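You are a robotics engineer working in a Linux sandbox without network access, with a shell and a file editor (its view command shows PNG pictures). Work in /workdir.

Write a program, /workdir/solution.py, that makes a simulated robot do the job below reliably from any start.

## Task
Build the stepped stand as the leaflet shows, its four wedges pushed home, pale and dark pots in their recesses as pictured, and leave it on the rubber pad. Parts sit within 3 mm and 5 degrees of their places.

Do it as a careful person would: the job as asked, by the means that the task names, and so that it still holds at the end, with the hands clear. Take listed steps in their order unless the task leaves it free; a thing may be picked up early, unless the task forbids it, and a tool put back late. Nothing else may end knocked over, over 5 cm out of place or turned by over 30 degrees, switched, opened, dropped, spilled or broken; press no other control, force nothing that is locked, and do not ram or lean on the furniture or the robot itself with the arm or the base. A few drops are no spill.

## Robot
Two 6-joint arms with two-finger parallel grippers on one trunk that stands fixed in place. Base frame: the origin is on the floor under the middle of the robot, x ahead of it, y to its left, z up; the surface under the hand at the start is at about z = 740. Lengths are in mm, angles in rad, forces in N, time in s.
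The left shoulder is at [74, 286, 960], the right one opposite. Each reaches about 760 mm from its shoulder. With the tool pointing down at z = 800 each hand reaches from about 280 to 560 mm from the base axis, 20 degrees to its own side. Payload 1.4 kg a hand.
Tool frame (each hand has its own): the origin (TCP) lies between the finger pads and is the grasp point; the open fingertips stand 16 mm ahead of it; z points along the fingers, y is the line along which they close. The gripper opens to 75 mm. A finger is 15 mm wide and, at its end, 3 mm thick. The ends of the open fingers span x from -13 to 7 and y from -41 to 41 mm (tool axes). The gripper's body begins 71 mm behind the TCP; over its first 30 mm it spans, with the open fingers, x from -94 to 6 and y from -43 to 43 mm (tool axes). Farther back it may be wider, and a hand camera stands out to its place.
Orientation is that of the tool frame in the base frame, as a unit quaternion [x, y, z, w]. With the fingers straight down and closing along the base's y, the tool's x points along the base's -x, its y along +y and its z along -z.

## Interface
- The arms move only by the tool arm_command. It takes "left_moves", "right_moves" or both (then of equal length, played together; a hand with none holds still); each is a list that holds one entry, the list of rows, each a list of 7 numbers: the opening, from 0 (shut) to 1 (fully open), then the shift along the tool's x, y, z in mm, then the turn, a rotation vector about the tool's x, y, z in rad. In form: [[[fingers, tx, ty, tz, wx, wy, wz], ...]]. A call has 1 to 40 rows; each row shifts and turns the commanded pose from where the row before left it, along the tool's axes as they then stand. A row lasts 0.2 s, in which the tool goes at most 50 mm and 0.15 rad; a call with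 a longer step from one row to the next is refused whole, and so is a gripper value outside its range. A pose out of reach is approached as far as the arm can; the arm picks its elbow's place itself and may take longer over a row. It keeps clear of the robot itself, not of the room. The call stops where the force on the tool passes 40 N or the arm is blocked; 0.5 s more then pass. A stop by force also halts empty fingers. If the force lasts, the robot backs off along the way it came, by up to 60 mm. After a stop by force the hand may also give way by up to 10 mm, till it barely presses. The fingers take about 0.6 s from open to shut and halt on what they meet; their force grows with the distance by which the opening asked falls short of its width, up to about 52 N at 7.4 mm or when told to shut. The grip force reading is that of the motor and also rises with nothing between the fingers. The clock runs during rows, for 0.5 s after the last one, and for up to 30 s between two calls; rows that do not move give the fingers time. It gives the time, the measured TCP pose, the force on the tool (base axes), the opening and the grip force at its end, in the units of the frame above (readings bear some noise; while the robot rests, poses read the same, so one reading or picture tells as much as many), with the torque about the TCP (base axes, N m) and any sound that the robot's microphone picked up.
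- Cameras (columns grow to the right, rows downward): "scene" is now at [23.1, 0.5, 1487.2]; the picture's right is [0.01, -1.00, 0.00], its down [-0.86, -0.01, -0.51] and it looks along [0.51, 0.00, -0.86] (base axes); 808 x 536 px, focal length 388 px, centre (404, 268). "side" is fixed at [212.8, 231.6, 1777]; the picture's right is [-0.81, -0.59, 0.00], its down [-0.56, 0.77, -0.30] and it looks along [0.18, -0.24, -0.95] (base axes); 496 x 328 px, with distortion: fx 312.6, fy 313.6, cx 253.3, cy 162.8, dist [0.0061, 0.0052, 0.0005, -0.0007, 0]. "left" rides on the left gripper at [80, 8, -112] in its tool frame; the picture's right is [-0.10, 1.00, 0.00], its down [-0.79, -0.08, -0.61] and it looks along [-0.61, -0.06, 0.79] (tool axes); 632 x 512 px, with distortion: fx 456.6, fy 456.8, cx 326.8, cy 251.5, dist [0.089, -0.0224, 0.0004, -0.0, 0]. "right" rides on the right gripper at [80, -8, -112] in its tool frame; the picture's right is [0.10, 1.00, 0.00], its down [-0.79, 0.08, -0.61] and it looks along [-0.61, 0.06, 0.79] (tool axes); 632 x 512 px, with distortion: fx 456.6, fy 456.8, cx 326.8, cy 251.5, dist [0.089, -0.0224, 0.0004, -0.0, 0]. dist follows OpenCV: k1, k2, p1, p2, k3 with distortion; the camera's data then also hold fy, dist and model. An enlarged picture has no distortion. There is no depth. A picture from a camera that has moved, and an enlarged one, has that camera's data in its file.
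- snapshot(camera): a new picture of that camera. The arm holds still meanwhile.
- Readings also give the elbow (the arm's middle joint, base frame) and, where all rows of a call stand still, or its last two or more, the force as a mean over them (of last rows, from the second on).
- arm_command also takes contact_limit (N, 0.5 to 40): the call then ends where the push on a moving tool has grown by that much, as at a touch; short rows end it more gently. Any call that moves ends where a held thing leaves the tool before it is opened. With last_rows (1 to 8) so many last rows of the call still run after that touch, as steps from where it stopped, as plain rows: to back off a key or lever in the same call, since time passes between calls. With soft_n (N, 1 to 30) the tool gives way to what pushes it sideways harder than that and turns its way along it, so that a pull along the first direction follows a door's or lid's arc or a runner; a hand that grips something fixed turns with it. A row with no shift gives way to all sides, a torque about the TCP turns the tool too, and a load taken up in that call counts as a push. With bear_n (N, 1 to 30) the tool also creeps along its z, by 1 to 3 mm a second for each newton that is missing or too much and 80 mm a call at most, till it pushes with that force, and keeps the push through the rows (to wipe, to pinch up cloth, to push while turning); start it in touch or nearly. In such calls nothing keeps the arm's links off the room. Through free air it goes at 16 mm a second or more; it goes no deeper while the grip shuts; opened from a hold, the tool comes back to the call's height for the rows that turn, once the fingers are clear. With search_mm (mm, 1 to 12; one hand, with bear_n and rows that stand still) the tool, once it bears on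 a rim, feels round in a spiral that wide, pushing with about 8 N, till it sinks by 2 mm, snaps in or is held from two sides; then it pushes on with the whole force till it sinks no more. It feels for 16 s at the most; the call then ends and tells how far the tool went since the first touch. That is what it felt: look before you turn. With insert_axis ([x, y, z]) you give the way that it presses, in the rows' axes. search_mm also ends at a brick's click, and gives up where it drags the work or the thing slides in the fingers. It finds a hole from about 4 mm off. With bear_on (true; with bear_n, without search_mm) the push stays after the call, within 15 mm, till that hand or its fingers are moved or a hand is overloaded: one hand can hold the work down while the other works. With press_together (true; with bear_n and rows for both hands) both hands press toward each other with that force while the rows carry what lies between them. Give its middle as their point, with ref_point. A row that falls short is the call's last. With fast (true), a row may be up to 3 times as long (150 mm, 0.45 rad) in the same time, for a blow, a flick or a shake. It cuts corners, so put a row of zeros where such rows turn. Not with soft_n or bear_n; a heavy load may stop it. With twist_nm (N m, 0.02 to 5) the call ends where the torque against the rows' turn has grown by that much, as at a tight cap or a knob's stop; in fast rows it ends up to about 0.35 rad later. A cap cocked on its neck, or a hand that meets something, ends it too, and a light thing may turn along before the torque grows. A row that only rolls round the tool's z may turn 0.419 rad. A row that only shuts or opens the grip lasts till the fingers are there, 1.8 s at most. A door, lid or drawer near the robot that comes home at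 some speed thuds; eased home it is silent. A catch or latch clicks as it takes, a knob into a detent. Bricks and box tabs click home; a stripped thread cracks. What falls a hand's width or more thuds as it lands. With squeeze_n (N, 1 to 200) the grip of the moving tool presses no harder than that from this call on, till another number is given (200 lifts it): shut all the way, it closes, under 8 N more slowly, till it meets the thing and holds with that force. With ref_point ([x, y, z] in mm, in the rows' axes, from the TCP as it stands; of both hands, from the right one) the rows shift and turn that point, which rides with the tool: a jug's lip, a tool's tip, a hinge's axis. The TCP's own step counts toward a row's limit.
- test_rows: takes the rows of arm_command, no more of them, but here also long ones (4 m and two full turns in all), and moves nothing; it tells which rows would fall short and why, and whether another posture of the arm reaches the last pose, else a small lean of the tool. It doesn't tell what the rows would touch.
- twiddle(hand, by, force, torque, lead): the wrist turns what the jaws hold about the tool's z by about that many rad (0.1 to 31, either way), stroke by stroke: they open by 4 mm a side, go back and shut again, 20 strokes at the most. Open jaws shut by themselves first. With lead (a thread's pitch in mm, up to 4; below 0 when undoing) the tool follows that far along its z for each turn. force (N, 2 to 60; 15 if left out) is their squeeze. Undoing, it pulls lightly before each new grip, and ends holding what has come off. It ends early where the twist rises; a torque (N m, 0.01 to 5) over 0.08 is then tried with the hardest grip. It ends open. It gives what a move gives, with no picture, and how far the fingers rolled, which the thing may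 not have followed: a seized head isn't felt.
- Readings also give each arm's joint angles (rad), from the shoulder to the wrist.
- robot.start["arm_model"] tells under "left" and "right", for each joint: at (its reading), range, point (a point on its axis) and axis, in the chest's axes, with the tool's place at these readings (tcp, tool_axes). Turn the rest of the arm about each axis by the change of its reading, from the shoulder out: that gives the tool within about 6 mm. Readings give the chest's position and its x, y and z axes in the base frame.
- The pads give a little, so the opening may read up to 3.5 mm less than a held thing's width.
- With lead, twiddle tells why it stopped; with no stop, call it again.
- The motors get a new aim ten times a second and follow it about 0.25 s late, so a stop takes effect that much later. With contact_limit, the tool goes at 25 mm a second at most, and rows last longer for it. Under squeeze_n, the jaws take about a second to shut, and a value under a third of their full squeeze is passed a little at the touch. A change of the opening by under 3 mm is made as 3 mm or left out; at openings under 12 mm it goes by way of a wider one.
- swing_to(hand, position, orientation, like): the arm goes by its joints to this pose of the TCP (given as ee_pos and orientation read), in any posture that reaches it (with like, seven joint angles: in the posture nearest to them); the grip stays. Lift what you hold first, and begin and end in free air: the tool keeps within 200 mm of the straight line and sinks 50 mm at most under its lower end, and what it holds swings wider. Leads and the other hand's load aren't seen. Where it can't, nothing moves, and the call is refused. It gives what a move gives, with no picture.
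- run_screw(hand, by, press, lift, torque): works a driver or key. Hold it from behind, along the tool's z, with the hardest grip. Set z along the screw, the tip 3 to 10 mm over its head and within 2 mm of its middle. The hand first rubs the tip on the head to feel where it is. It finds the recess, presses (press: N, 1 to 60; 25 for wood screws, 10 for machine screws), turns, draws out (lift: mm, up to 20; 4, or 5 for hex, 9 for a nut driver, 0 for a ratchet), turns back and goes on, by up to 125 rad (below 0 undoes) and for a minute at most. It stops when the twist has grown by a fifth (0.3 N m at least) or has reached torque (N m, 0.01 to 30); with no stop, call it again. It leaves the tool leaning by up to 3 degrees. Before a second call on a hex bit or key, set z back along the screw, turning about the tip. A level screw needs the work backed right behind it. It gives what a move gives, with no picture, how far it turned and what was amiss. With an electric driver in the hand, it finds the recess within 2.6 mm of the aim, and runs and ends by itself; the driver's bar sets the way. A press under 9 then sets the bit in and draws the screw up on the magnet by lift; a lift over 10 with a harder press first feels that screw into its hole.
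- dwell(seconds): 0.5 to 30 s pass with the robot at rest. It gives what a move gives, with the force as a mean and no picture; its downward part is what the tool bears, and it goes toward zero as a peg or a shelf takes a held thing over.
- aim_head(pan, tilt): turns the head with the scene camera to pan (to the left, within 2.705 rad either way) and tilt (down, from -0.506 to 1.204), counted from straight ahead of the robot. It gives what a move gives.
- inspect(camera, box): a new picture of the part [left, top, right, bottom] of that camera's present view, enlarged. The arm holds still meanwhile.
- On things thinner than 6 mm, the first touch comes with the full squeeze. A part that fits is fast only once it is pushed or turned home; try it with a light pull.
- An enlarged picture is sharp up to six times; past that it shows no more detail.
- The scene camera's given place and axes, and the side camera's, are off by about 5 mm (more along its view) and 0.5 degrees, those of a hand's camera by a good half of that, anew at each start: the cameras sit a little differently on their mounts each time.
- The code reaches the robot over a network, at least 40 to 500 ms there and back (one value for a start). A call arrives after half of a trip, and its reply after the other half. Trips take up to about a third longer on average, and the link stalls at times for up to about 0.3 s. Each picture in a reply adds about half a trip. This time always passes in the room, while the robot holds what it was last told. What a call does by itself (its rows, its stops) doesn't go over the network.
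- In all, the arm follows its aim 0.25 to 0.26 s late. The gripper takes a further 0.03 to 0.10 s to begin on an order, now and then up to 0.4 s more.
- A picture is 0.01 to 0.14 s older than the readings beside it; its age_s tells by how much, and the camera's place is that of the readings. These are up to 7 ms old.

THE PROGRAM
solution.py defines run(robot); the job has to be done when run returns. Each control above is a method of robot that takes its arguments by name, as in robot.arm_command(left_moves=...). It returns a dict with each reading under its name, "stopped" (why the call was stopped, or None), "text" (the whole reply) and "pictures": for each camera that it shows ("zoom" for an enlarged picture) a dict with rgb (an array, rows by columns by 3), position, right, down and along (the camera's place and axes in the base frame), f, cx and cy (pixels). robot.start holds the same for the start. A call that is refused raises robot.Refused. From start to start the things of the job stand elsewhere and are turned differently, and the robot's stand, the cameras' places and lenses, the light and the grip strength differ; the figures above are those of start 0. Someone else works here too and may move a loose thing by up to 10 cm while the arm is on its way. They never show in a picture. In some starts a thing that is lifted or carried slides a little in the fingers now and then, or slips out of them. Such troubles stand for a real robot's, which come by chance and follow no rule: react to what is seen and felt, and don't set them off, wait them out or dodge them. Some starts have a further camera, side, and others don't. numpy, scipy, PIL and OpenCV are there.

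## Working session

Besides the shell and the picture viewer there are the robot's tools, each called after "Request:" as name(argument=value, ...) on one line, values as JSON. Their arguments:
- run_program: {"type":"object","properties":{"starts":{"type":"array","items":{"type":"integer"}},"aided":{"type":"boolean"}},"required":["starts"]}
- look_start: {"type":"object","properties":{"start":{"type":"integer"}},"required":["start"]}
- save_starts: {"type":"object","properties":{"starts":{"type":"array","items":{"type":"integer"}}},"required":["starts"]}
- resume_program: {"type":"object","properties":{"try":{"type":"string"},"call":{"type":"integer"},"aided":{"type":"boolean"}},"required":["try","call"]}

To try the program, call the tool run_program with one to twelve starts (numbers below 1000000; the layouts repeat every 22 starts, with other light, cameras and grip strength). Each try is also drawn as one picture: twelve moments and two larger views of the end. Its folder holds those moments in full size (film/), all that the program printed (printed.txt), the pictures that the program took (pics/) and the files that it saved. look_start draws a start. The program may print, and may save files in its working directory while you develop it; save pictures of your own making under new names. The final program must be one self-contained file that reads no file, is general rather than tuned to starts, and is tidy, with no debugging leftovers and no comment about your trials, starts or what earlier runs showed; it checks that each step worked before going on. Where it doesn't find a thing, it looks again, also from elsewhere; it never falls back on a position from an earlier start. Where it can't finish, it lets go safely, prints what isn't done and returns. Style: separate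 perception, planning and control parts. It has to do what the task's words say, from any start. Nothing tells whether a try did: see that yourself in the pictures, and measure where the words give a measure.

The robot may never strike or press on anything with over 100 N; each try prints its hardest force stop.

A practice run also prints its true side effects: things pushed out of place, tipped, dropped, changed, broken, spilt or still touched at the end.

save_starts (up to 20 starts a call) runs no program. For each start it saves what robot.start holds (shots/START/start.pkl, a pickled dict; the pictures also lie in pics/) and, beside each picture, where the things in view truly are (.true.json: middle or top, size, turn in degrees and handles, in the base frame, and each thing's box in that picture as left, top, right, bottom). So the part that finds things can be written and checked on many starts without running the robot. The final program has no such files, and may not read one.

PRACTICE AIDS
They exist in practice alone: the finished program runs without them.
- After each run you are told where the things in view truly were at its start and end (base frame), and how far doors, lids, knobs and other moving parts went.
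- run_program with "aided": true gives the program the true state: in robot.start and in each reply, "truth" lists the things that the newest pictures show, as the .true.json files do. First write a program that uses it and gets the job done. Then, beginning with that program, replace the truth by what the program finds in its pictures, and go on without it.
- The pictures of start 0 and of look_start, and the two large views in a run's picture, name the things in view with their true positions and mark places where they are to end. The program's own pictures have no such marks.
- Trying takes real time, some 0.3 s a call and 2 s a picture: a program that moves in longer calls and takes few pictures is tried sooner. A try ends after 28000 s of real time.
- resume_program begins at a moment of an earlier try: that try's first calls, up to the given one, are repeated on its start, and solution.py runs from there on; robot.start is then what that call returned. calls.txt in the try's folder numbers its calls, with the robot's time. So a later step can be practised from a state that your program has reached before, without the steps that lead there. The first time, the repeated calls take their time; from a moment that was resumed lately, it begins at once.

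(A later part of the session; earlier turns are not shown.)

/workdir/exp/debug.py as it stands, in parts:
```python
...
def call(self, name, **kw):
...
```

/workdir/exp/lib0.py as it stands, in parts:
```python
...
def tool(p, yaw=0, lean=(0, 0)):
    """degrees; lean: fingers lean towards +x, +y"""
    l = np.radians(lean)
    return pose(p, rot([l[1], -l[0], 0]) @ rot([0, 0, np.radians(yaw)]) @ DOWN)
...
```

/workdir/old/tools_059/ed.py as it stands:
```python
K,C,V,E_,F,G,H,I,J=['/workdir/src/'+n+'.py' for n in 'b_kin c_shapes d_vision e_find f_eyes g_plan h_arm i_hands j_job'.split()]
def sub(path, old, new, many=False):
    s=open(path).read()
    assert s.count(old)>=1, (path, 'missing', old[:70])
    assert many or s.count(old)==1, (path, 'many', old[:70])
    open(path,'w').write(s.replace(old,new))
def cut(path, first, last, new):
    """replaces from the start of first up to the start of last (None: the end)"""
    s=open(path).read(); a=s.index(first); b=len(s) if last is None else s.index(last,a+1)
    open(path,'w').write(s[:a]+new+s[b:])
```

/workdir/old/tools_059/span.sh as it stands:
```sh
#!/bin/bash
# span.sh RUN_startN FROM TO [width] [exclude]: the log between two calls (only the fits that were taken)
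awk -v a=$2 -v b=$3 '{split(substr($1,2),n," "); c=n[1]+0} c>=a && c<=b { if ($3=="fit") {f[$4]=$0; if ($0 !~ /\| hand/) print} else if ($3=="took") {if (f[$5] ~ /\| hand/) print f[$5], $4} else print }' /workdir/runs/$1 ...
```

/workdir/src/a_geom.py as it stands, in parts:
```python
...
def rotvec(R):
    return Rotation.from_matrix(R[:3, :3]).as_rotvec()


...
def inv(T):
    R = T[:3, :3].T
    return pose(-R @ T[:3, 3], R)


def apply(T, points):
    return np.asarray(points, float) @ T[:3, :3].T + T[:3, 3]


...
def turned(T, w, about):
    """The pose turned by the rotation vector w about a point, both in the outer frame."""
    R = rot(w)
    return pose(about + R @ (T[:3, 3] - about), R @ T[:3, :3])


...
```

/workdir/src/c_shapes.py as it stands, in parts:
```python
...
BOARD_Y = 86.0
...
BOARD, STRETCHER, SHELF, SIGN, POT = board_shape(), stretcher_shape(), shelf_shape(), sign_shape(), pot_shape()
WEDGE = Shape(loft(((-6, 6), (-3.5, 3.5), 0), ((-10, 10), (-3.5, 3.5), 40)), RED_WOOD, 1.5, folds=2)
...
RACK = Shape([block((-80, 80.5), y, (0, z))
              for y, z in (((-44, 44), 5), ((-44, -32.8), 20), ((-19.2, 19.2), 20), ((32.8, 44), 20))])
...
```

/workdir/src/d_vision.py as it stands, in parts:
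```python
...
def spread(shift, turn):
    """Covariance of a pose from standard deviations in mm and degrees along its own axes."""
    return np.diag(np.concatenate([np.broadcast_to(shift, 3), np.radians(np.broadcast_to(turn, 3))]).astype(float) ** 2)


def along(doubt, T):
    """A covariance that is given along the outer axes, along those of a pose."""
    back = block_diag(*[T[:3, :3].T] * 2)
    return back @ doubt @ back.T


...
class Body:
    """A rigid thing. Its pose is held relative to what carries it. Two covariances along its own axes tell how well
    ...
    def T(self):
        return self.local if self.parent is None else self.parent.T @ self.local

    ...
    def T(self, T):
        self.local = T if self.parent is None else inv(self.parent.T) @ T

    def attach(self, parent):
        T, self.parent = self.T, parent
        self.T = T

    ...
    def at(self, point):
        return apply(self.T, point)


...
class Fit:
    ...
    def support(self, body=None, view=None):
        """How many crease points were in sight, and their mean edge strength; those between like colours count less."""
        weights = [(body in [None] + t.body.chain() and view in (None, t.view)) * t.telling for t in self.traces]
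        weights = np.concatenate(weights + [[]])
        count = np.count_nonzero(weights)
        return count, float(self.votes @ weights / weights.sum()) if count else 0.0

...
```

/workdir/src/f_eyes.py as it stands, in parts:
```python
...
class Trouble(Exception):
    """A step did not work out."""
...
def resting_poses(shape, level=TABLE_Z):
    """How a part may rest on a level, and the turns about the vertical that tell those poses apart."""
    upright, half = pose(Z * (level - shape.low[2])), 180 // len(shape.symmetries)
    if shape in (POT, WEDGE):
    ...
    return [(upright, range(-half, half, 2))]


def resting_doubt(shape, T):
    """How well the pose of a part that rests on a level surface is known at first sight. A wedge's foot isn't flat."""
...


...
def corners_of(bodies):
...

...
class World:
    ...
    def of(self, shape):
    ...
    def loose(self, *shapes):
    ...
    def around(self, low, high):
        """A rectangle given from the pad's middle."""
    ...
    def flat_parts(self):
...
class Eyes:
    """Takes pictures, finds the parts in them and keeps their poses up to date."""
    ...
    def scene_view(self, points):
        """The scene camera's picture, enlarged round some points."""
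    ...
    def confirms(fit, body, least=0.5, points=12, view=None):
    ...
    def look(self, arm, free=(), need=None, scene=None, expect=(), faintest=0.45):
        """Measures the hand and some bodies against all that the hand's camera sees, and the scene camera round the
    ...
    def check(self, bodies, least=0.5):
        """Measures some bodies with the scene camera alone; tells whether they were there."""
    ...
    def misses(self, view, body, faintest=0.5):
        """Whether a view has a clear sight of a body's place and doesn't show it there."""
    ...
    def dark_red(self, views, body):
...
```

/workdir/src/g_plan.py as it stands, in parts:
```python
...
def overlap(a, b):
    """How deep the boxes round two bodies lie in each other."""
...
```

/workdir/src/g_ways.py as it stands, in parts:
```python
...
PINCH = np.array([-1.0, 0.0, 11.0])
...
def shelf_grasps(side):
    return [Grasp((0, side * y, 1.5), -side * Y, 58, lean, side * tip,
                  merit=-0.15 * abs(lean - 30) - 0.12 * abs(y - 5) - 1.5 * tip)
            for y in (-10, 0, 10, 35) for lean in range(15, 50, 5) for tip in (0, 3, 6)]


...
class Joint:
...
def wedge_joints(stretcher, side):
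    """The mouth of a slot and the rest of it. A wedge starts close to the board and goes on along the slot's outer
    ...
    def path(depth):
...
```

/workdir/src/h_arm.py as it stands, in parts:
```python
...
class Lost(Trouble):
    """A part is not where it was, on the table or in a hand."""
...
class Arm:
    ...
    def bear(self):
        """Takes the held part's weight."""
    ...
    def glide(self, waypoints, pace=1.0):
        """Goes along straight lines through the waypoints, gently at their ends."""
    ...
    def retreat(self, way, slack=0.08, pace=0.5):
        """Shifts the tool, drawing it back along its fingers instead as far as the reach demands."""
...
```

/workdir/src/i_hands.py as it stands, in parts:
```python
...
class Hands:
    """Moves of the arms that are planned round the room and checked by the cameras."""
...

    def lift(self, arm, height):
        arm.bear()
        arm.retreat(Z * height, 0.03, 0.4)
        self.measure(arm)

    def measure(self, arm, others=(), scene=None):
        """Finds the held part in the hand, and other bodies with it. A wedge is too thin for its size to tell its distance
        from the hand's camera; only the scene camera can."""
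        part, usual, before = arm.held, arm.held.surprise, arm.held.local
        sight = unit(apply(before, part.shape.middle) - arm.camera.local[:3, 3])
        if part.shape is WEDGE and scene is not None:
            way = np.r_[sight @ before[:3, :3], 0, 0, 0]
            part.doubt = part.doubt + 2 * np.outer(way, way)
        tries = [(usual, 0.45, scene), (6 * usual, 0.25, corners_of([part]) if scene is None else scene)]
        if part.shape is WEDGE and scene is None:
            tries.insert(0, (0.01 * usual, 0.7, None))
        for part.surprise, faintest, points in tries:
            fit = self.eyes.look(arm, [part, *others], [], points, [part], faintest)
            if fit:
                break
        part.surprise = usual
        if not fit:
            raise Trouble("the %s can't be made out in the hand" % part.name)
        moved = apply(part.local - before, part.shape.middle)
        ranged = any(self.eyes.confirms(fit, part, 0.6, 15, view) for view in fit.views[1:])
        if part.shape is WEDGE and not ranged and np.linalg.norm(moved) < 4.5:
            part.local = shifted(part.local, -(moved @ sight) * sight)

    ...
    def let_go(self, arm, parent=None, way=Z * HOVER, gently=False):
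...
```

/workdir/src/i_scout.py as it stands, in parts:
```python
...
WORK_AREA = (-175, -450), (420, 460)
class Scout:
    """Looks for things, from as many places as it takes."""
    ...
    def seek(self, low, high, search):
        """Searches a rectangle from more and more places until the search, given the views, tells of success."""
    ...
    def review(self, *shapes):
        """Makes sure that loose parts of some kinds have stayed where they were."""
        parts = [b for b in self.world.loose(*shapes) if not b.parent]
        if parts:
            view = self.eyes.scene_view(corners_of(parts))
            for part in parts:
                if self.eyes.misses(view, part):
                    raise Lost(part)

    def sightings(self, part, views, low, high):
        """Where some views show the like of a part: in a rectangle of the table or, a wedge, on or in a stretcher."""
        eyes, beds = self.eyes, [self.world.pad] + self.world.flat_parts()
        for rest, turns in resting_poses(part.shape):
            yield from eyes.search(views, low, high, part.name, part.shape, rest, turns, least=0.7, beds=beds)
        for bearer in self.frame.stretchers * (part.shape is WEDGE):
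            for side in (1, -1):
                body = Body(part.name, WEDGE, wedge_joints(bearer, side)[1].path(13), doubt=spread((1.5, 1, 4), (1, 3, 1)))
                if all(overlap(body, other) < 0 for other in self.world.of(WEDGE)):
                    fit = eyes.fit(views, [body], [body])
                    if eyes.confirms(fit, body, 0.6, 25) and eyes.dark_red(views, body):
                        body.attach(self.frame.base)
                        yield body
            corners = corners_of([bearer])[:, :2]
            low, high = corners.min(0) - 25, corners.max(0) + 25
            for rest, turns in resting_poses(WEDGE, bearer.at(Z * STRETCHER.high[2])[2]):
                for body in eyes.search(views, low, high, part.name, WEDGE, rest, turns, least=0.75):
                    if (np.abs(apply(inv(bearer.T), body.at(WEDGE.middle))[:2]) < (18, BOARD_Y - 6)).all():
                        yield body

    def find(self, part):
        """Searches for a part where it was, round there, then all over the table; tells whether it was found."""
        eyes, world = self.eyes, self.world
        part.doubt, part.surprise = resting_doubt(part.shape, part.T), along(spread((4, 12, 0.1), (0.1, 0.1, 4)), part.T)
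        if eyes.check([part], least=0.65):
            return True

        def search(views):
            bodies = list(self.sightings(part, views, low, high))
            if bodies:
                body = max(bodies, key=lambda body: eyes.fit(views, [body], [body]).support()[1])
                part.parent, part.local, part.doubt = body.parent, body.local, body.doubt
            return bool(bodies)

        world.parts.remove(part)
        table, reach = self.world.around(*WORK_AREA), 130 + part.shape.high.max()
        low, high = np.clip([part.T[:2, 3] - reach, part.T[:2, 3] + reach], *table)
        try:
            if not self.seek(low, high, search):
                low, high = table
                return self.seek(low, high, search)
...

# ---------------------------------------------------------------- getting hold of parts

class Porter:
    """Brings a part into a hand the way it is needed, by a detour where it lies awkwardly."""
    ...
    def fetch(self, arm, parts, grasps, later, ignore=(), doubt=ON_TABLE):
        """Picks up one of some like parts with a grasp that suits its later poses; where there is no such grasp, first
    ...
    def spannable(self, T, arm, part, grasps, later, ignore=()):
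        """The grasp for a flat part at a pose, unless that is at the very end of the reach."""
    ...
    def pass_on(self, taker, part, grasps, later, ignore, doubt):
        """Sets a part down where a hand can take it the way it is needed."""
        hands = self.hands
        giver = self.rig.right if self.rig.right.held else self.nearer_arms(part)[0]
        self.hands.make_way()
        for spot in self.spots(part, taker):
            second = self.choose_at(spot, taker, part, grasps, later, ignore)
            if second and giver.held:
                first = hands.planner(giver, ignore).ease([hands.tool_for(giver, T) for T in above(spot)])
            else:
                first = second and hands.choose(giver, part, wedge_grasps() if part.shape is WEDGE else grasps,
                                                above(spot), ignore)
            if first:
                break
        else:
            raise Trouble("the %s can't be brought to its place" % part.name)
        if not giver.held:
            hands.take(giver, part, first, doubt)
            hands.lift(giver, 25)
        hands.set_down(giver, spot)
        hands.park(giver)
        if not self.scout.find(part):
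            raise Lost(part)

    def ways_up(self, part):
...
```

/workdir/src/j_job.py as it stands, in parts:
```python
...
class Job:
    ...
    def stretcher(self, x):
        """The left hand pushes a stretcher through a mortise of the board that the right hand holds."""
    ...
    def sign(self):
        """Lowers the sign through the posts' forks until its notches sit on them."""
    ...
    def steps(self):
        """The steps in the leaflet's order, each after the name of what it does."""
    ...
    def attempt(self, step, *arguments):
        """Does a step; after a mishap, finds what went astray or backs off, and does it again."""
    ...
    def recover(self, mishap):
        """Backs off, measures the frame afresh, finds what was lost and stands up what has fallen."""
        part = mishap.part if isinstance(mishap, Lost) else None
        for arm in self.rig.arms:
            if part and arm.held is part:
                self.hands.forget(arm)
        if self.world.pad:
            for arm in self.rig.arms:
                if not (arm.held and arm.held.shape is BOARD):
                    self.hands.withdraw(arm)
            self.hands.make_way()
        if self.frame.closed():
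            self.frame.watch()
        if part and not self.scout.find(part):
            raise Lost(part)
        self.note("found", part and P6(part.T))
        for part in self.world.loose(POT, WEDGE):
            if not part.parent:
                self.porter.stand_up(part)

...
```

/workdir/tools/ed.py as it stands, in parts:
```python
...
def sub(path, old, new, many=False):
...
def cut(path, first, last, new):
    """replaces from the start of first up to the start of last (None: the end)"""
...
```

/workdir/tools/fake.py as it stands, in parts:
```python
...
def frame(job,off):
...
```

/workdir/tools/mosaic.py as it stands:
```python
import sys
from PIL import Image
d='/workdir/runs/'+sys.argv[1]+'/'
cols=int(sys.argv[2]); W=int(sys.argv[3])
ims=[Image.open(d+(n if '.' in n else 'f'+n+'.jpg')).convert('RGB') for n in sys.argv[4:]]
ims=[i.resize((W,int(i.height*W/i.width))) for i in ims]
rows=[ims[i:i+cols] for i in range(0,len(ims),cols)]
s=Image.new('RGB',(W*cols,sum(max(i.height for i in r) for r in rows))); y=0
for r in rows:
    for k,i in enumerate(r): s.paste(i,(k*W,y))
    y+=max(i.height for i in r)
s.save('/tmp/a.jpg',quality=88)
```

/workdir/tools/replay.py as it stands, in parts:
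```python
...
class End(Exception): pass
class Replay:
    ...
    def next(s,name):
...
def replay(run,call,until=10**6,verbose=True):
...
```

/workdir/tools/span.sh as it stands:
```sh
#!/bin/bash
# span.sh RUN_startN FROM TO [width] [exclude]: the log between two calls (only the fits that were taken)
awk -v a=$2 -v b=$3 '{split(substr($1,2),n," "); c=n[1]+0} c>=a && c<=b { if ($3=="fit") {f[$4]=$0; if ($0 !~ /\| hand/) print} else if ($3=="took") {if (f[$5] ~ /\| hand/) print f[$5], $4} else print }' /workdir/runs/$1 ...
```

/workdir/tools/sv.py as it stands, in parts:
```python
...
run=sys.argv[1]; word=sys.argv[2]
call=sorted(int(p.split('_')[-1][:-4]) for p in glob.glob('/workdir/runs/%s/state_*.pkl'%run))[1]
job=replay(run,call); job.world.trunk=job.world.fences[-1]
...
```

View /tmp/a.jpg

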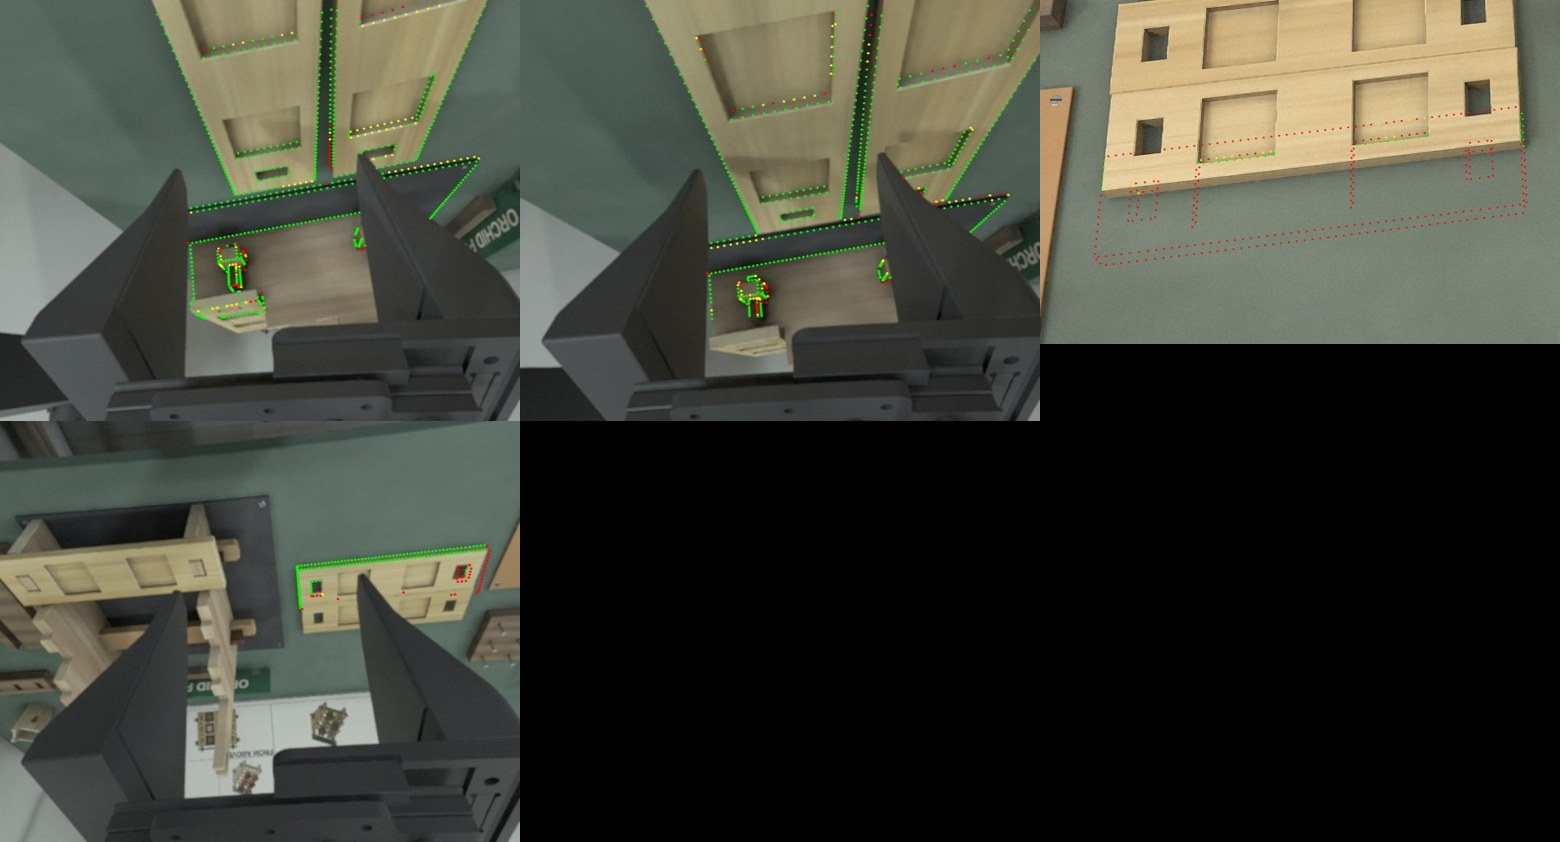

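```bash
cd /workdir; for d in runs/06[57]_start*; do echo -n "$(basename $d): "; awk '/chose/{c=$0} /> take (left|right) (shelf|stretcher)/{match(c,/merit [-0-9.]+/); printf "%s%s ", substr($NF,1,2), substr(c,RSTART+6,RLENGTH-6)} /> slide/{printf "SL "} /TROUBLE the (shelf|stretcher)/{printf "T! "}' $d/log.txt; echo; done; grep -n "^SHELF\b\|^SHELF =\|^STRETCHER =\|^RACK\|^WEDGE_HOLDER\|^SIGN_HOLDER\|^LOOSE" -A2 src/c_shapes.py | cut -c1-190
```

```text
065_start108: st-0.0 st-0.8 sh-0.6 sh-0.6 sh-0.6 
065_start109: st-15.8 T! st-15.8 T! T! T! 
065_start110: st-0.0 st-0.8 sh-0.6 sh-0.6 sh-0.6 
065_start111: st-0.0 st-14.2 sh-0.6 sh-0.6 sh-1.4 
065_start112: st-0.0 st-14.2 sh-0.6 sh-0.6 sh-0.6 
065_start113: st-0.0 st-6.8 sh-0.6 sh-0.6 sh-0.6 
065_start114: st-4.5 st-15.8 sh-0.6 sh-0.6 sh-0.6 
065_start115: st-0.0 st-5.2 sh-0.6 sh-0.6 sh-0.6 
065_start116: st-0.0 st-5.2 sh-0.6 sh-0.6 sh-0.6 
065_start117: st-0.0 st-18.8 sh-0.6 sh-0.6 sh-0.6 T! sh-0.6 
065_start118: st-0.0 st-14.2 sh-0.6 sh-0.6 sh-0.6 
065_start119: st-0.0 st-1.5 sh-0.6 sh-0.6 sh-0.6 
067_start120: st-0.8 SL st-9.8 sh-0.6 sh-0.6 T! sh-0.6 sh-1.4 
067_start124: st-0.8 SL st-9.8 sh-0.6 sh-0.6 sh-8.6 
067_start126: st-0.0 SL st-5.2 sh-0.6 sh-0.6 sh-0.6 
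067_start130: st-0.0 st-0.8 sh-0.6 sh-0.6 sh-0.6 
067_start131: SL SL st-9.8 SL st-9.8 T! st-9.8 sh-0.6 sh-9.6 T! T! T! sh-9.6 T! T! 
067_start135: st-0.0 st-6.8 sh-3.3 T! sh-3.3 sh-0.6 SL sh-0.6 
067_start153: SL SL st-9.8 SL T! SL st-9.8 sh-0.6 sh-0.6 SL sh-13.1 T! sh-13.1 
067_start175: SL SL st-9.8 SL T! SL st-14.2 sh-0.6 sh-1.4 sh-8.6 T! sh-4.0 
177:LOOSE = STRETCHER, SHELF, POT
178-FRAME_PLACES = [-Y * BOARD_Y, Y * BOARD_Y] + [(x, 0, MORTISE_Z - 1) for x in MORTISE_X]
179-FRAME = Shape(np.vstack([shape.solids + place for shape, place in zip([BOARD] * 2 + [STRETCHER] * 2, FRAME_PLACES)]))
--
182:RACK = Shape([block((-80, 80.5), y, (0, z))
183-              for y, z in (((-44, 44), 5), ((-44, -32.8), 20), ((-19.2, 19.2), 20), ((32.8, 44), 20))])
184:WEDGE_HOLDER = Shape([block((-18, 18), (-66, 66), (0, 18))])
185-SIGN_RIB = Shape([block((-16, -3.8), (-50, 50), (0, 16.7))])
186:SIGN_HOLDER = Shape([block((-16, 16), (-50, 50), (0, 5))] + mirrored(SIGN_RIB.solids, 0))
187-LEAFLET = Shape([prism([(0, 0), (3, 0), (146, 268), (143, 268)], 1, -210, 210)], GREY, spacing=8.0)
188-
```

```bash
cd /workdir; tools/span.sh 067_start175 1112 1165 150 | grep -vE "stand_up|> (watch|outlooks|sightings|review)|stand |watch|/0\.[0-4]|chose|route| 0/0.00 d" | head -30; ls runs/067_start175/film | tail -3
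```

```text
[1112] r 1 at [463.2 -426.9 788.7] miss [-0 -0.7 0.2] F [-0.4 0.2 2.2] o 45.80
[1113] r 6 at [463 -427 811.4] miss [0.2 0 2.3] F [0.4 -0.7 -0.5] o 45.80
[1114] fit 601 205/0.84 | hand 68/0.81 d[-0.3 -0.6 -0.2] [0.2 0.2 0.2]; pot 68/0.81 d[-1.2 0 0.9] [0.2 0.4 0.2] calm
[1115] r 26 at [428.9 -269.9 971.5] miss [-6.7 160.1 -67.7] F [0.7 -1 -2 ] o 0.00 heard: thud stopped in row 13 (right hand): the held thing left the 
[1115] TROUBLE the pot went astray [436.2 -273.9 923.8] [0.8 -0.4 -32.5] 
[1115] > recover 
[1116] r 2 at [428.8 -269.9 971.3] miss [0.1 -0 0.2] F [0.7 -0.3 -0.7] o 0.00
[1117] r 1 at [429 -269.9 971.3] miss [-0.1 -0.1 0.2] F [-0.8 0.4 -0.4] o 64.00
[1118] r 5 at [429.1 -269.9 989.9] miss [-0.1 0 1.4] F [0.6 -0.8 -0.6] o 64.00
[1119] l 2 at [294.8 390 1001.5] miss [0.2 1.1 0.4] F [1.6 1 1 ] o 72.10
[1120] l 3 at [294.8 388.6 1001.9] miss [0 1.4 -0.5] F [-0.4 0.1 -0.2] o 72.10
[1121] r 2 at [429.8 -269.8 989.9] miss [-0.5 -0 0.4] F [0.7 -0.4 0.6] o 64.00
[1122] r 3 at [430 -269.6 990 ] miss [-0.2 -0.2 -0 ] F [-0.1 1.1 -0.5] o 64.00
[1123] r 12 at [289.7 -395.6 1012.8] miss [0.3 -0.1 2.2] F [0.1 0.6 -0.5] o 64.00
[1124] fit 605 737/0.88 | shelf 191/0.80 d[0.1 0.4 0 ] [-0 -0.2 -0.1]; shelf 140/0.88 d[0.3 0.2 0 ] [-0 0 0]; shelf 223/0.91 d[-0.4 0.2 0 ] [-0 0 -0.3
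[1124] > find pot
[1125] > seek 
[1128] r 6 at [239.3 -368 1010 ] miss [0.7 1.6 0 ] F [-0.3 0.2 0.9] o 64.00
[1132] fit 631 27/0.63 | pot 27/0.63 d[-1.2 1.1 0 ] [-0 -0 1.3]
[1132] fit 633 10/0.51 | pot 10/0.51 d[1.1 0.2 0 ] [0 0 -0.1]
09_1714s.png
10_2111s.png
11_2342s.png
```

```bash
cd /workdir; python3 - <<'E'
import glob,os
from PIL import Image
fs=sorted(glob.glob('/workdir/runs/067_start175/pics/*zoom*.png'),key=lambda p:int(os.path.basename(p).split('_')[0]))
print(len(fs),[os.path.basename(f) for f in fs[-3:]])
E
tools/span.sh 067_start175 1125 1128 120 | grep fit | head -4; python3 tools/mosaic.py 067_start175 2 700 608_0 631_0
```

```text
334 ['1469_zoom.png', '1470_zoom.png', '1471_zoom.png']
[1125] fit 606 138/0.11 | pot 138/0.11 d[-0.6 2.5 -0 ] [-0 -0 -0.2]
[1125] fit 607 120/0.10 | pot 120/0.10 d[-9.6 20.1 -0 ] [-0 -0 -3.4]
[1127] fit 608 0/0.00 0/0.00 | pot 0/0.00 d[0 0 0] [0 0 0]
[1127] fit 609 0/0.00 0/0.00 | pot 0/0.00 d[0 0 0] [0 0 0]Traceback (most recent call last):
  File "/workdir/tools/mosaic.py", line 5, in <module>
    ims=[Image.open(d+(n if '.' in n else 'f'+n+'.jpg')).convert('RGB') for n in sys.argv[4:]]
         ~~~~~~~~~~^^^^^^^^^^^^^^^^^^^^^^^^^^^^^^^^^^^^^
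    fp = builtins.open(filename, "rb")
FileNotFoundError: [Errno 2] No such file or directory: '/workdir/runs/067_start175/f608_0.jpg'
```

View /tmp/a.jpg

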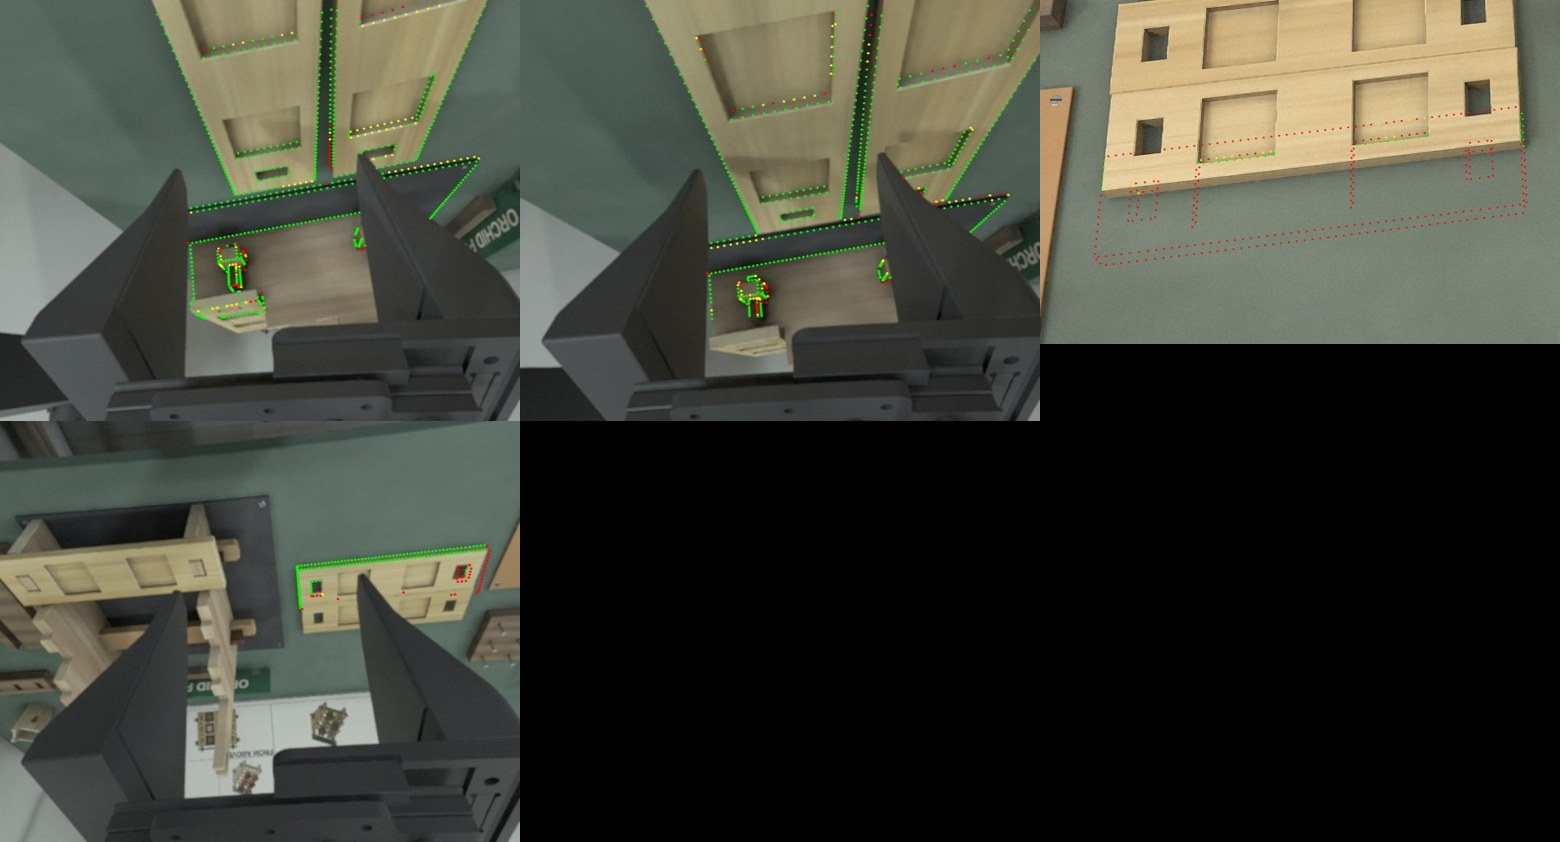

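```bash
cd /workdir; ls runs/067_start175/pics | grep -E "^112[5-7]" ; python3 tools/mosaic.py 067_start175 2 640 pics/1126_zoom.png pics/1127_zoom.png && echo ok; grep -n -A22 "^class Overhead" src/e_find.py | head -5; cat src/e_find.py | sed -n 1,90p
```

```text
1125_right.json
1125_right.png
5:class Overhead:
6-    """The edges that some views show, laid onto level planes over a rectangle of the table."""
7-
8-    STEP = 1.5
9-


# ---------------------------------------------------------------- perception: searching the table for a shape

class Overhead:
    """The edges that some views show, laid onto level planes over a rectangle of the table."""

    STEP = 1.5

    def __init__(self, views, low, high):
        self.views, self.low = views, np.asarray(low, float)
        xs, ys = (np.arange(a, b, self.STEP) for a, b in zip(low, high))
        self.cells = np.stack(np.meshgrid(xs, ys, indexing="ij"), -1)
        self.fields = {}

    def field(self, z):
        """Edge strength as a complex number whose angle is twice the direction across the edge."""
        if z not in self.fields:
            points = np.dstack([self.cells, np.full(self.cells.shape[:2], float(z))])
            field, finest = np.zeros(points.shape[:2], np.complex64), np.zeros(points.shape[:2])
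            for view in self.views:
                pixels, depth = view.project(points)
                detail = np.where(view.shows(points, margin=8), view.focal[0] / np.maximum(depth, 1), 0)
                blur = max(0.3, 0.4 * self.STEP * detail.max())
                tones = view.sample(cv2.GaussianBlur(view.tones, (0, 0), blur), pixels)
                dx, dy = np.gradient(tones, axis=(0, 1))
                slope = dx + 1j * dy
                twice = slope.mean(2) ** 2 + 4 * (slope @ WARMTH) ** 2
                field = np.where(detail > finest, twice / (np.abs(twice) + 0.06 ** 2), field)
                finest = np.maximum(detail, finest)
            self.fields[z] = field.astype(np.complex64)
        return self.fields[z]

    def candidates(self, shape, rest, turns, count, apart):
        """The likeliest poses of a shape that rests like this, over the given turns about the vertical."""
        points, tangents = shape.edges
        points, tangents = apply(rest, points), tangents @ rest[:3, :3].T
        eye = np.array([0, 0, 1e5])
        depth = first_hits(eye, points, [Body("", shape, rest)])[0]
        keep = (np.abs(tangents[:, 2]) < 0.3) & (depth > eye[2] - points[:, 2] - 1.5)
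        keep = np.random.default_rng(0).permutation(np.flatnonzero(keep))[:160]
        points, weights = points[keep], tangents[keep, 1] ** 2 - tangents[keep, 0] ** 2
        levels = np.rint(points[:, 2] / 2).astype(int) * 2
        rim = int(np.linalg.norm(points[:, :2], axis=1).max() / self.STEP) + 2
        rows, columns = self.cells.shape[:2]
        best, best_turn = np.full((rows, columns), -1.0, np.float32), np.zeros((rows, columns))
        for turn in turns:
            offsets = np.rint((points @ rot(Z * turn).T)[:, :2] / self.STEP).astype(int) + rim
            score = np.zeros((rows, columns), np.float32)
            for z in np.unique(levels):
                along = np.pad((self.field(z) * np.complex64(np.exp(-2j * turn))).real, rim)
                for (i, j), weight in zip(offsets[levels == z], weights[levels == z]):
                    (np.add if weight > 0 else np.subtract)(score, along[i:i + rows, j:j + columns], out=score)
            best_turn[score > best] = turn
            best = np.maximum(best, score)
        found = []
        for _ in range(count):
            at = np.unravel_index(best.argmax(), best.shape)
            found.append((float(best[at]) / len(points), pose((*self.cells[at], 0), rot(Z * best_turn[at])) @ rest))
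            best[np.linalg.norm(self.cells - self.cells[at], axis=-1) < apart] = -1
        return foundTraceback (most recent call last):
  File "/workdir/tools/mosaic.py", line 5, in <module>
    ims=[Image.open(d+(n if '.' in n else 'f'+n+'.jpg')).convert('RGB') for n in sys.argv[4:]]
         ~~~~~~~~~~^^^^^^^^^^^^^^^^^^^^^^^^^^^^^^^^^^^^^
    fp = builtins.open(filename, "rb")
FileNotFoundError: [Errno 2] No such file or directory: '/workdir/runs/067_start175/pics/1126_zoom.png'
```

```bash
cd /workdir; rm /tmp/a.jpg; python3 tools/pic.py 067_start175 1126 1127 2>&1 | tail -3; cat tools/pic.py | head -20
```

```text
/workdir/runs/067_start175/pics/1190_zoom.png /workdir/runs/067_start175/pics/1191_zoom.png
"""pic.py RUN CALL..: the picture files of these calls"""
import sys,pickle,glob,os
d='/workdir/runs/'+sys.argv[1]; log=[]
with open(d+'/replies.pkl','rb') as f:
    while f.peek(1): log.append(pickle.load(f))
files=sorted((p for p in glob.glob(d+'/pics/*.png') if not os.path.basename(p).startswith('000')),key=lambda p:int(os.path.basename(p).split('_')[0]))
files=[p for p in files if not p.endswith('_scene.png') or p is not files[-1]]
m={n:p for (n,name,r),p in zip([l for l in log if l[2]['pictures']],files)}
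print(' '.join(m[int(c)] for c in sys.argv[2:]))
```

```bash
cd /workdir; python3 tools/mosaic.py 067_start175 2 700 pics/1190_zoom.png pics/1191_zoom.png && echo ok
```

```text
ok
```

View /tmp/a.jpg

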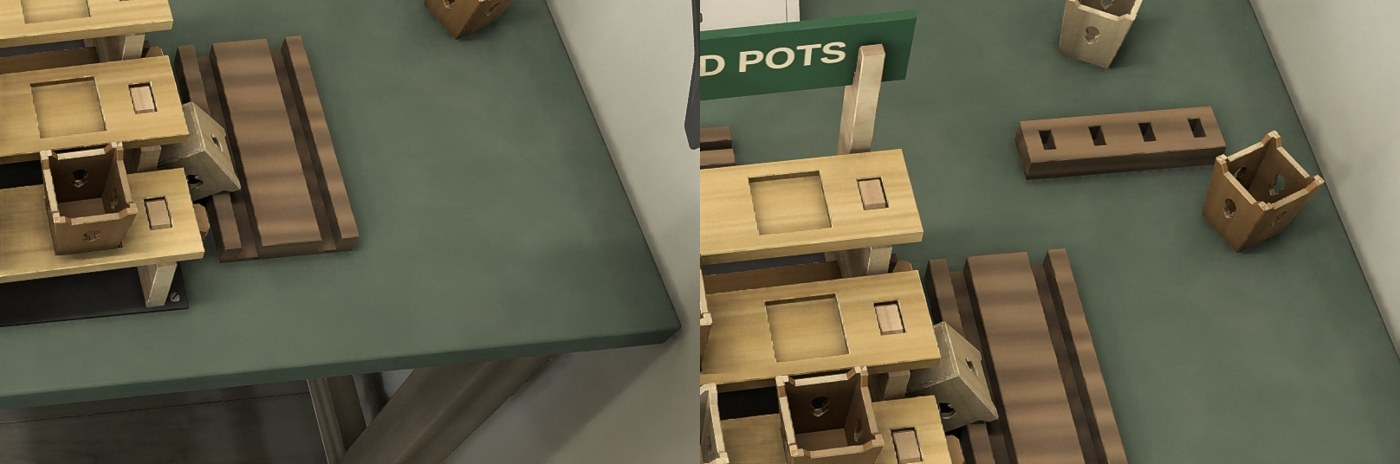

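```bash
cd /workdir; for r in 067_start153 067_start175 067_start135 067_start120 065_start117; do echo "== $r"; grep -B7 -m1 -E "TROUBLE the shelf" runs/$r/log.txt | cut -c1-150; done; grep -n -A3 "^def shelf_shape\|^SHELF" src/c_shapes.py | cut -c1-150 | head; grep -n "SHELF =" -B4 -A2 src/c_shapes.py | cut -c1-150
```

```text
== 067_start153
[964 1499s]   r 6 at [439.7 221.1 779.3] miss [1.  1.2 6.1] F [ 0.5  0.7 -1.4] o 57.10
[965 1499s]   fit 443 0.1s 229/0.40 | hand 229/0.40 d[0. 0. 0.] [0. 0. 0.]; shelf 229/0.40 d[-0.9  0.7  0.3] [ 0.3  2.6 -0.2]
[965 1499s]   fit 444 0.1s 234/0.58 | hand 234/0.58 d[ 0. -0.  0.] [ 0. -0. -0.]; shelf 234/0.58 d[-1.  -0.1  0.7] [-0.   4.2 -0.4]
[965 1499s]   took WIDE 444
[965 1499s] > route 
[965 1499s]   route [[440.0, 221.0, 869.0], [446.0, 67.0, 952.0], [482.0, -70.0, 908.0]] 0.7s
[966 1502s]   r 25 at [440.9 222.5 870.3] miss [  40.9 -292.4   37.7] F [ 2.1  1.1 -0.4] o 0.00 stopped in row 6 (right hand): the held thing left the
[966 1502s] NOTE TROUBLE the shelf went astray [442.2 220.3 850.6] [-0.1 -2.8 -3. ] [430.0, -68.0, 839.0] yaw -89.0 tilt 0 z [834.0, 844.0]; [369.0, -
== 067_start175
[827 1456s]   took calm 397
[829 1456s]   fit 399 0.1s 232/0.52 220/0.86 | hand 422/0.70 d[0.6 2.3 0.5] [-0.  -0.  -0.1]; shelf 422/0.70 d[-0.4 -0.1  0.8] [-0.1  2.7 -0. ]
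[829 1456s]   fit 400 0.2s 231/0.54 217/0.85 | hand 418/0.70 d[1.  2.2 1.2] [ 0.2 -0.3 -0.5]; shelf 418/0.70 d[-0.3 -0.2  0.7] [-0.1  3.2 -0. ]
[829 1456s]   took calm 399
[829 1456s] > route 
[829 1456s]   route [[427.0, 226.0, 827.0], [417.0, 142.0, 936.0], [488.0, -66.0, 906.0]] 0.9s
[830 1460s]   r 25 at [428.2 229.1 833.8] miss [  59.5 -294.7   72.3] F [1.2 1.7 0.4] o 0.00 stopped in row 4 (right hand): the held thing left the to
[830 1460s] NOTE TROUBLE the shelf went astray [428.8 227.6 815.9] [ 0.4 -0.3  0.6] [371.0, -76.0, 807.0] yaw -88.0 tilt 0 z [802.0, 812.0]; [430.0, 2
== 067_start135
[686 1035s]   l 6 at [301.6 161.3 781.3] miss [ 0.  -0.7  1.4] F [-0.3 -0.1 -0.2] o 57.30
[687 1035s]   fit 346 0.3s 550/0.75 | hand 174/0.80 d[-0.1  0.1  0.4] [-0.2  0.2  0. ]; shelf 174/0.80 d[0.1 0.4 0.2] [0.  0.4 0. ]
[687 1035s]   fit 347 0.3s 547/0.75 | hand 172/0.81 d[-0.1  0.1  0.4] [-0.2  0.2  0. ]; shelf 172/0.81 d[0.1 0.4 0.2] [0.  0.6 0. ]
[687 1035s]   took calm 346
[687 1035s] > route 
[687 1035s]   route [[302.0, 161.0, 826.0], [204.0, 31.0, 928.0], [217.0, -122.0, 872.0]] 4.3s
[688 1042s]   l 24 at [297.4 153.8 833.1] miss [ -80.6 -276.1   38.7] F [-0.3 -1.1 -0.5] o 0.00 stopped in row 5 (left hand): the held thing left the 
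[688 1042s] NOTE TROUBLE the shelf went astray [297.7 158.5 815.5] [ 0.1  0.8 -3.5] [210.0, 168.0, 745.0] yaw -89.0 tilt 0 z [740.0, 750.0]; [304.0, 1
== 067_start120
[662 1126s] > take left shelf  
[662 1126s] > route 
[662 1126s]   route [[374.0, 119.0, 900.0], [414.0, 230.0, 822.0], [414.0, 230.0, 803.0]] 0.1s
[663 1133s]   l 19 at [414. 228. 802.] miss [0.3 1.7 0.9] F [ 0.4 -0.1  0.4] o 72.20
[664 1133s]   fit 335 0.4s 709/0.62 | hand 0/0.00 d[ 0.1  0.  -1.3] [-0.   0.2  0.2]; shelf 140/0.03 d[-0.9 -1.2  0. ] [ 0.   0.  -0.3]
[664 1133s]   fit 336 0.4s 721/0.61 | hand 0/0.00 d[ 0.  -0.  -1.4] [-0.   0.2  0.1]; shelf 152/0.03 d[-2.5 -1.6  0. ] [-0.   0.   0.5]
[664 1133s]   took calm 335
[664 1133s] NOTE TROUBLE the shelf went astray [414.8 213.3 740. ] [ 0.  -0.   1.5] [328.0, -71.0, 807.0] yaw -89.0 tilt 0 z [802.0, 812.0]; [316.0, 2
== 065_start117
[738 1151s] > take left shelf  
[738 1151s] > route 
[738 1151s]   route [[380.0, 27.0, 927.0], [493.0, 290.0, 822.0], [493.0, 290.0, 803.0]] 3.3s
[739 1161s]   l 20 at [494.2 291.4 804.3] miss [-1.5 -1.5 -1.4] F [-0.9  0.5  0.3] o 72.00
[740 1161s]   fit 379 0.2s 457/0.58 | hand 0/0.00 d[ 0.8 -0.1 -0.7] [ 0.2 -0.1 -0. ]; shelf 147/0.17 d[ 4.6  1.9 -0. ] [ 0.  -0.  -2.8]
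[740 1161s]   fit 380 0.2s 477/0.61 | hand 0/0.00 d[ 1.2 -0.  -1. ] [ 0.2 -0.1  0. ]; shelf 144/0.19 d[ 4.8 -3.6  0. ] [-0.   0.  -3.2]
[740 1161s]   took calm 379
[740 1161s] NOTE TROUBLE the shelf went astray [491.6 273.5 740. ] [ 0.  -0.  -3.7] [330.0, -20.0, 807.0] yaw -89.0 tilt 0 z [802.0, 812.0]; [392.0, -
146:def shelf_shape():
147-    x, z = (-29, 29), (0, 10)
148-    half = [block(x, (60, BOARD_Y - 6.8), z), block(x, (BOARD_Y + 6.8, 108), z), block((-20, 20), (20, 60), (0, RECESS_Z))]
149-    half += mirrored([block((20, 29), (20, 60), z), block((10.8, 29), (BOARD_Y - 6.8, BOARD_Y + 6.8), z)], 0)
```

```bash
cd /workdir; python3 - <<'E'
exec(open('/workdir/tools/ed.py').read())
sub(I,'''    def lift(self, arm, height):
        arm.bear()
        arm.retreat(Z * height, 0.03, 0.4)
        self.measure(arm)
''','''    def lift(self, arm, height):
        """Raises the held part and measures it. The opening doesn't tell whether a pot's thin wall is in the fingers, so
        a pot that isn't seen there is given up where it was taken."""
        part, start = arm.held, arm.tool.T
        arm.bear()
        arm.retreat(Z * height, 0.03, 0.4)
        try:
            self.measure(arm)
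        except Trouble:
            if part.shape is not POT:
                raise
            arm.glide([start], 0.3)
            self.let_go(arm)
            raise Lost(part)
''')
cut(I,'''        tries = [(usual, 0.45, scene), (6 * usual''','''        moved = apply(part.local - before''','''        around = corners_of([part]) if scene is None else scene
        tries = [(before, 0.01 * usual, 0.7, None)] * (part.shape is WEDGE and scene is None) \\
            + [(before, usual, 0.45, scene), (before, 6 * usual, 0.25, around)] \\
            + [(turned(before, 0.05 * axis, PINCH), usual, 0.6, around) for axis in (X, -X, Z, -Z)]
        for part.local, part.surprise, faintest, points in tries:
            fit = self.eyes.look(arm, [part, *others], [], points, [part], faintest)
            if fit:
                break
        part.surprise = usual
        if not fit:
            part.local = before
            raise Trouble("the %s can't be made out in the hand" % part.name)
''')
sub(S,'''        """Makes sure that loose parts of some kinds have stayed where they were."""
        parts = [b for b in self.world.loose(*shapes) if not b.parent]
        if parts:
''','''        """Makes sure that loose parts of some kinds have stayed where they were, unless a hand is on its way with one."""
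        parts = [b for b in self.world.loose(*shapes) if not b.parent]
        if parts and not any(arm.held and arm.held.shape is not BOARD for arm in self.rig.arms):
''')
cut(S,'''    def sightings(self, part, views, low, high):''','''

# ---------------------------------------------------------------- getting hold''','''    def sightings(self, part, views, low, high):
        """Where some views show the like of a part: in a rectangle of the table, on the rack or, a wedge, on or in a
        stretcher."""
        eyes, beds = self.eyes, [self.world.pad] + self.world.flat_parts()
        stretchers = self.frame.stretchers * (part.shape is WEDGE)
        for rest, turns in resting_poses(part.shape):
            yield from eyes.search(views, low, high, part.name, part.shape, rest, turns, least=0.7, beds=beds)
        for bearer, side in itertools.product(stretchers, (1, -1)):
            body = Body(part.name, WEDGE, wedge_joints(bearer, side)[1].path(13), doubt=spread((1.5, 1, 4), (1, 3, 1)))
            if all(overlap(body, other) < 0 for other in self.world.of(WEDGE)):
                fit = eyes.fit(views, [body], [body])
                if eyes.confirms(fit, body, 0.6, 25) and eyes.dark_red(views, body):
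                    body.attach(self.frame.base)
                    yield body
        for bearer in stretchers + self.world.of(RACK) * (part.shape in (WEDGE, POT)):
            corners, top = corners_of([bearer])[:, :2], np.minimum(bearer.shape.high[:2] + 2, (np.inf, BOARD_Y - 6))
            low, high = corners.min(0) - 35, corners.max(0) + 35
            for rest, turns in resting_poses(part.shape, bearer.at(Z * bearer.shape.high[2])[2]):
                for body in eyes.search(views, low, high, part.name, part.shape, rest, turns, least=0.75):
                    if (np.abs(apply(inv(bearer.T), body.at(part.shape.middle))[:2]) < top).all():
                        yield body

    def track_down(self, part):
        """Searches for a part round where it was, then all over the table; tells whether it was found."""
        def search(views):
            bodies = list(self.sightings(part, views, low, high))
            if bodies:
                body = max(bodies, key=lambda body: self.eyes.fit(views, [body], [body]).support()[1])
                part.parent, part.local, part.doubt = body.parent, body.local, body.doubt
                self.world.parts.append(part)
            return bool(bodies)

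        table, reach = self.world.around(*WORK_AREA), 130 + part.shape.high.max()
        for low, high in np.clip([part.T[:2, 3] - reach, part.T[:2, 3] + reach], *table), table:
            if self.seek(low, high, search):
                return True
        return False

    def find(self, part):
        """Makes sure of a part's place; if it has gone from there, of the flat parts that it may have pushed, too."""
        eyes, world = self.eyes, self.world
        part.doubt, part.surprise = resting_doubt(part.shape, part.T), along(spread((4, 12, 0.1), (0.1, 0.1, 4)), part.T)
        if eyes.check([part], least=0.65):
            return
        near = [b for b in world.loose(STRETCHER, SHELF) if b is not part and not b.parent and overlap(b, part) > -40]
        missing = [part] + [b for b in near if eyes.misses(eyes.scene_view(corners_of([b])), b)]
        world.parts = [b for b in world.parts if b not in missing]
        try:
            for body in missing:
                if not self.track_down(body):
                    raise Lost(body)
        finally:
            world.parts += [b for b in missing if b not in world.parts]
''')
sub(S,'''        if not self.scout.find(part):
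            raise Lost(part)
''','''        self.scout.find(part)
''')
sub(J,'''        if part and not self.scout.find(part):
            raise Lost(part)
''','''        if part:
            self.scout.find(part)
''')
sub(W,'''for lean in range(15, 50, 5) for tip in (0, 3, 6)]''','''for lean in range(15, 50, 5) for tip in (0, 3)]''')
E
grep -n "scout.find(\|\.find(" src/*.py exp/*.py | head; cd tools; cat > r_tmp.py <<'E'
from replay import *
import glob,time
def st(run,c): return max(int(p.split('_')[-1][:-4]) for p in glob.glob('/workdir/runs/%s/state_*.pkl'%run) if int(p.split('_')[-1][:-4])<=c)
job=replay('067_start153',st('067_start153',1045),1100,False)
Hands.insert=lambda *a:(_ for _ in ()).throw(End('insert reached'))
try: job.sign()
except (End,Trouble) as e: print('153 end',e,job.rig.robot.n)
job=replay('067_start131',761,800,False)
try: job.attempt(job.shelf,1)
except (End,Trouble) as e: print('131 end',e,job.rig.robot.n)
for b in job.world.loose(SHELF): print(b.T[:3,3],np.degrees(rotvec(b.T)))
E
python3 r_tmp.py 2>&1 | tail -12
```

```text
src/i_scout.py:324:        self.scout.find(part)
src/j_job.py:414:            self.scout.find(part)
153 end insert reached 1073
131 end  800
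[392.8 219.4 740. ] [ 0.  -0.   0.1]
[488.8 221.8 740. ] [   0.1    0.  -176.5]
```

```bash
cd /workdir/tools; cat > r_tmp.py <<'E'
from replay import *
job=replay('067_start131',761,800,False)
om=Eyes.misses
def m(self,view,body,f=0.5):
    r=om(self,view,body,f); print(job.rig.robot.n,'misses',body.name,body.T[:2,3],r); return r
Eyes.misses=m
ot=Scout.track_down
def t(self,part):
    print(job.rig.robot.n,'track',part.T[:3,3]); r=ot(self,part); print(job.rig.robot.n,'->',r,part.T[:3,3],np.degrees(rotvec(part.T))); return r
Scout.track_down=t
osl=Hands.slide
def sl(self,arm,part,grasp,T):
    print(job.rig.robot.n,'slide',part.T[:3,3],T[:3,3],grasp.point); return osl(self,arm,part,grasp,T)
Hands.slide=sl
try: job.attempt(job.shelf,1)
except (End,Trouble) as e: print('131 end',e,job.rig.robot.n)
E
python3 r_tmp.py 2>&1 | tail -12
```

```text
762 misses shelf [424.8 219.5] False
762 misses shelf [488.8 221.8] False
762 slide [424.8 219.5 740. ] [392.8 219.4 740. ] [ 0.  0. 11.]
131 end  800
```

```bash
cd /workdir/tools; cat > r_tmp2.py <<'E'
exec(open('r_tmp.py').read().split('try: job.attempt')[0])
try:
    job.rig.robot.next('scene')
    while job.rig.robot.n<781: job.rig.call('inspect',camera='scene',box=0) if False else job.rig.robot.next('scene')
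    part=min(job.world.loose(SHELF),key=lambda b:b.T[0,3])
    job.scout.find(part)
except (End,Trouble) as e: print('131 end',e,job.rig.robot.n)
for b in job.world.loose(SHELF): print(b.T[:3,3],np.degrees(rotvec(b.T)))
for b in job.world.loose(SHELF):
    print(job.porter.spannable(b.T,job.left,b,shelf_grasps(1),[]))
Hands.slide=lambda self,arm,part,grasp,T:(print('slide',part.T[:3,3],T[:3,3],grasp.point),(_ for _ in ()).throw(End()))
try: job.porter.fetch(job.left,job.world.loose(SHELF),shelf_grasps(1),[])
except (End,Trouble) as e: print('end',e)
# 175: pot on the rack
job=replay('067_start175',max(int(p.split('_')[-1][:-4]) for p in glob.glob('/workdir/runs/067_start175/state_*.pkl') if int(p.split('_')[-1][:-4])<1115),1135,False)
try: job.attempt(*job.steps()[21][1:])
except (End,Trouble) as e: print('175 end',e,job.rig.robot.n)
E
python3 r_tmp2.py 2>&1 | tail -22; grep STATE ../runs/067_start175/log.txt | tail -1
```

```text
783 misses shelf [488.8 221.8] True
783 track [424.8 219.5 740. ]
788 -> True [455.6 217.4 740. ] [ 0.  -0.   1.4]
788 track [488.8 221.8 740. ]
131 end  800
[455.6 217.4 740. ] [ 0.  -0.   1.4]
[488.8 221.8 740. ] [   0.1    0.  -176.5]
<dev.Grasp object at 0x7f1e49f5f250>
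<dev.Grasp object at 0x7f1e49f5f0d0>
end 
1103 misses pot [ 554.  -421.8] False
1103 misses pot [ 467.2 -436.1] False
1103 misses pot [ 720.4 -361.3] False
175 end  1135
[1100 1917s] STATE pot 1 -1 step 22
```

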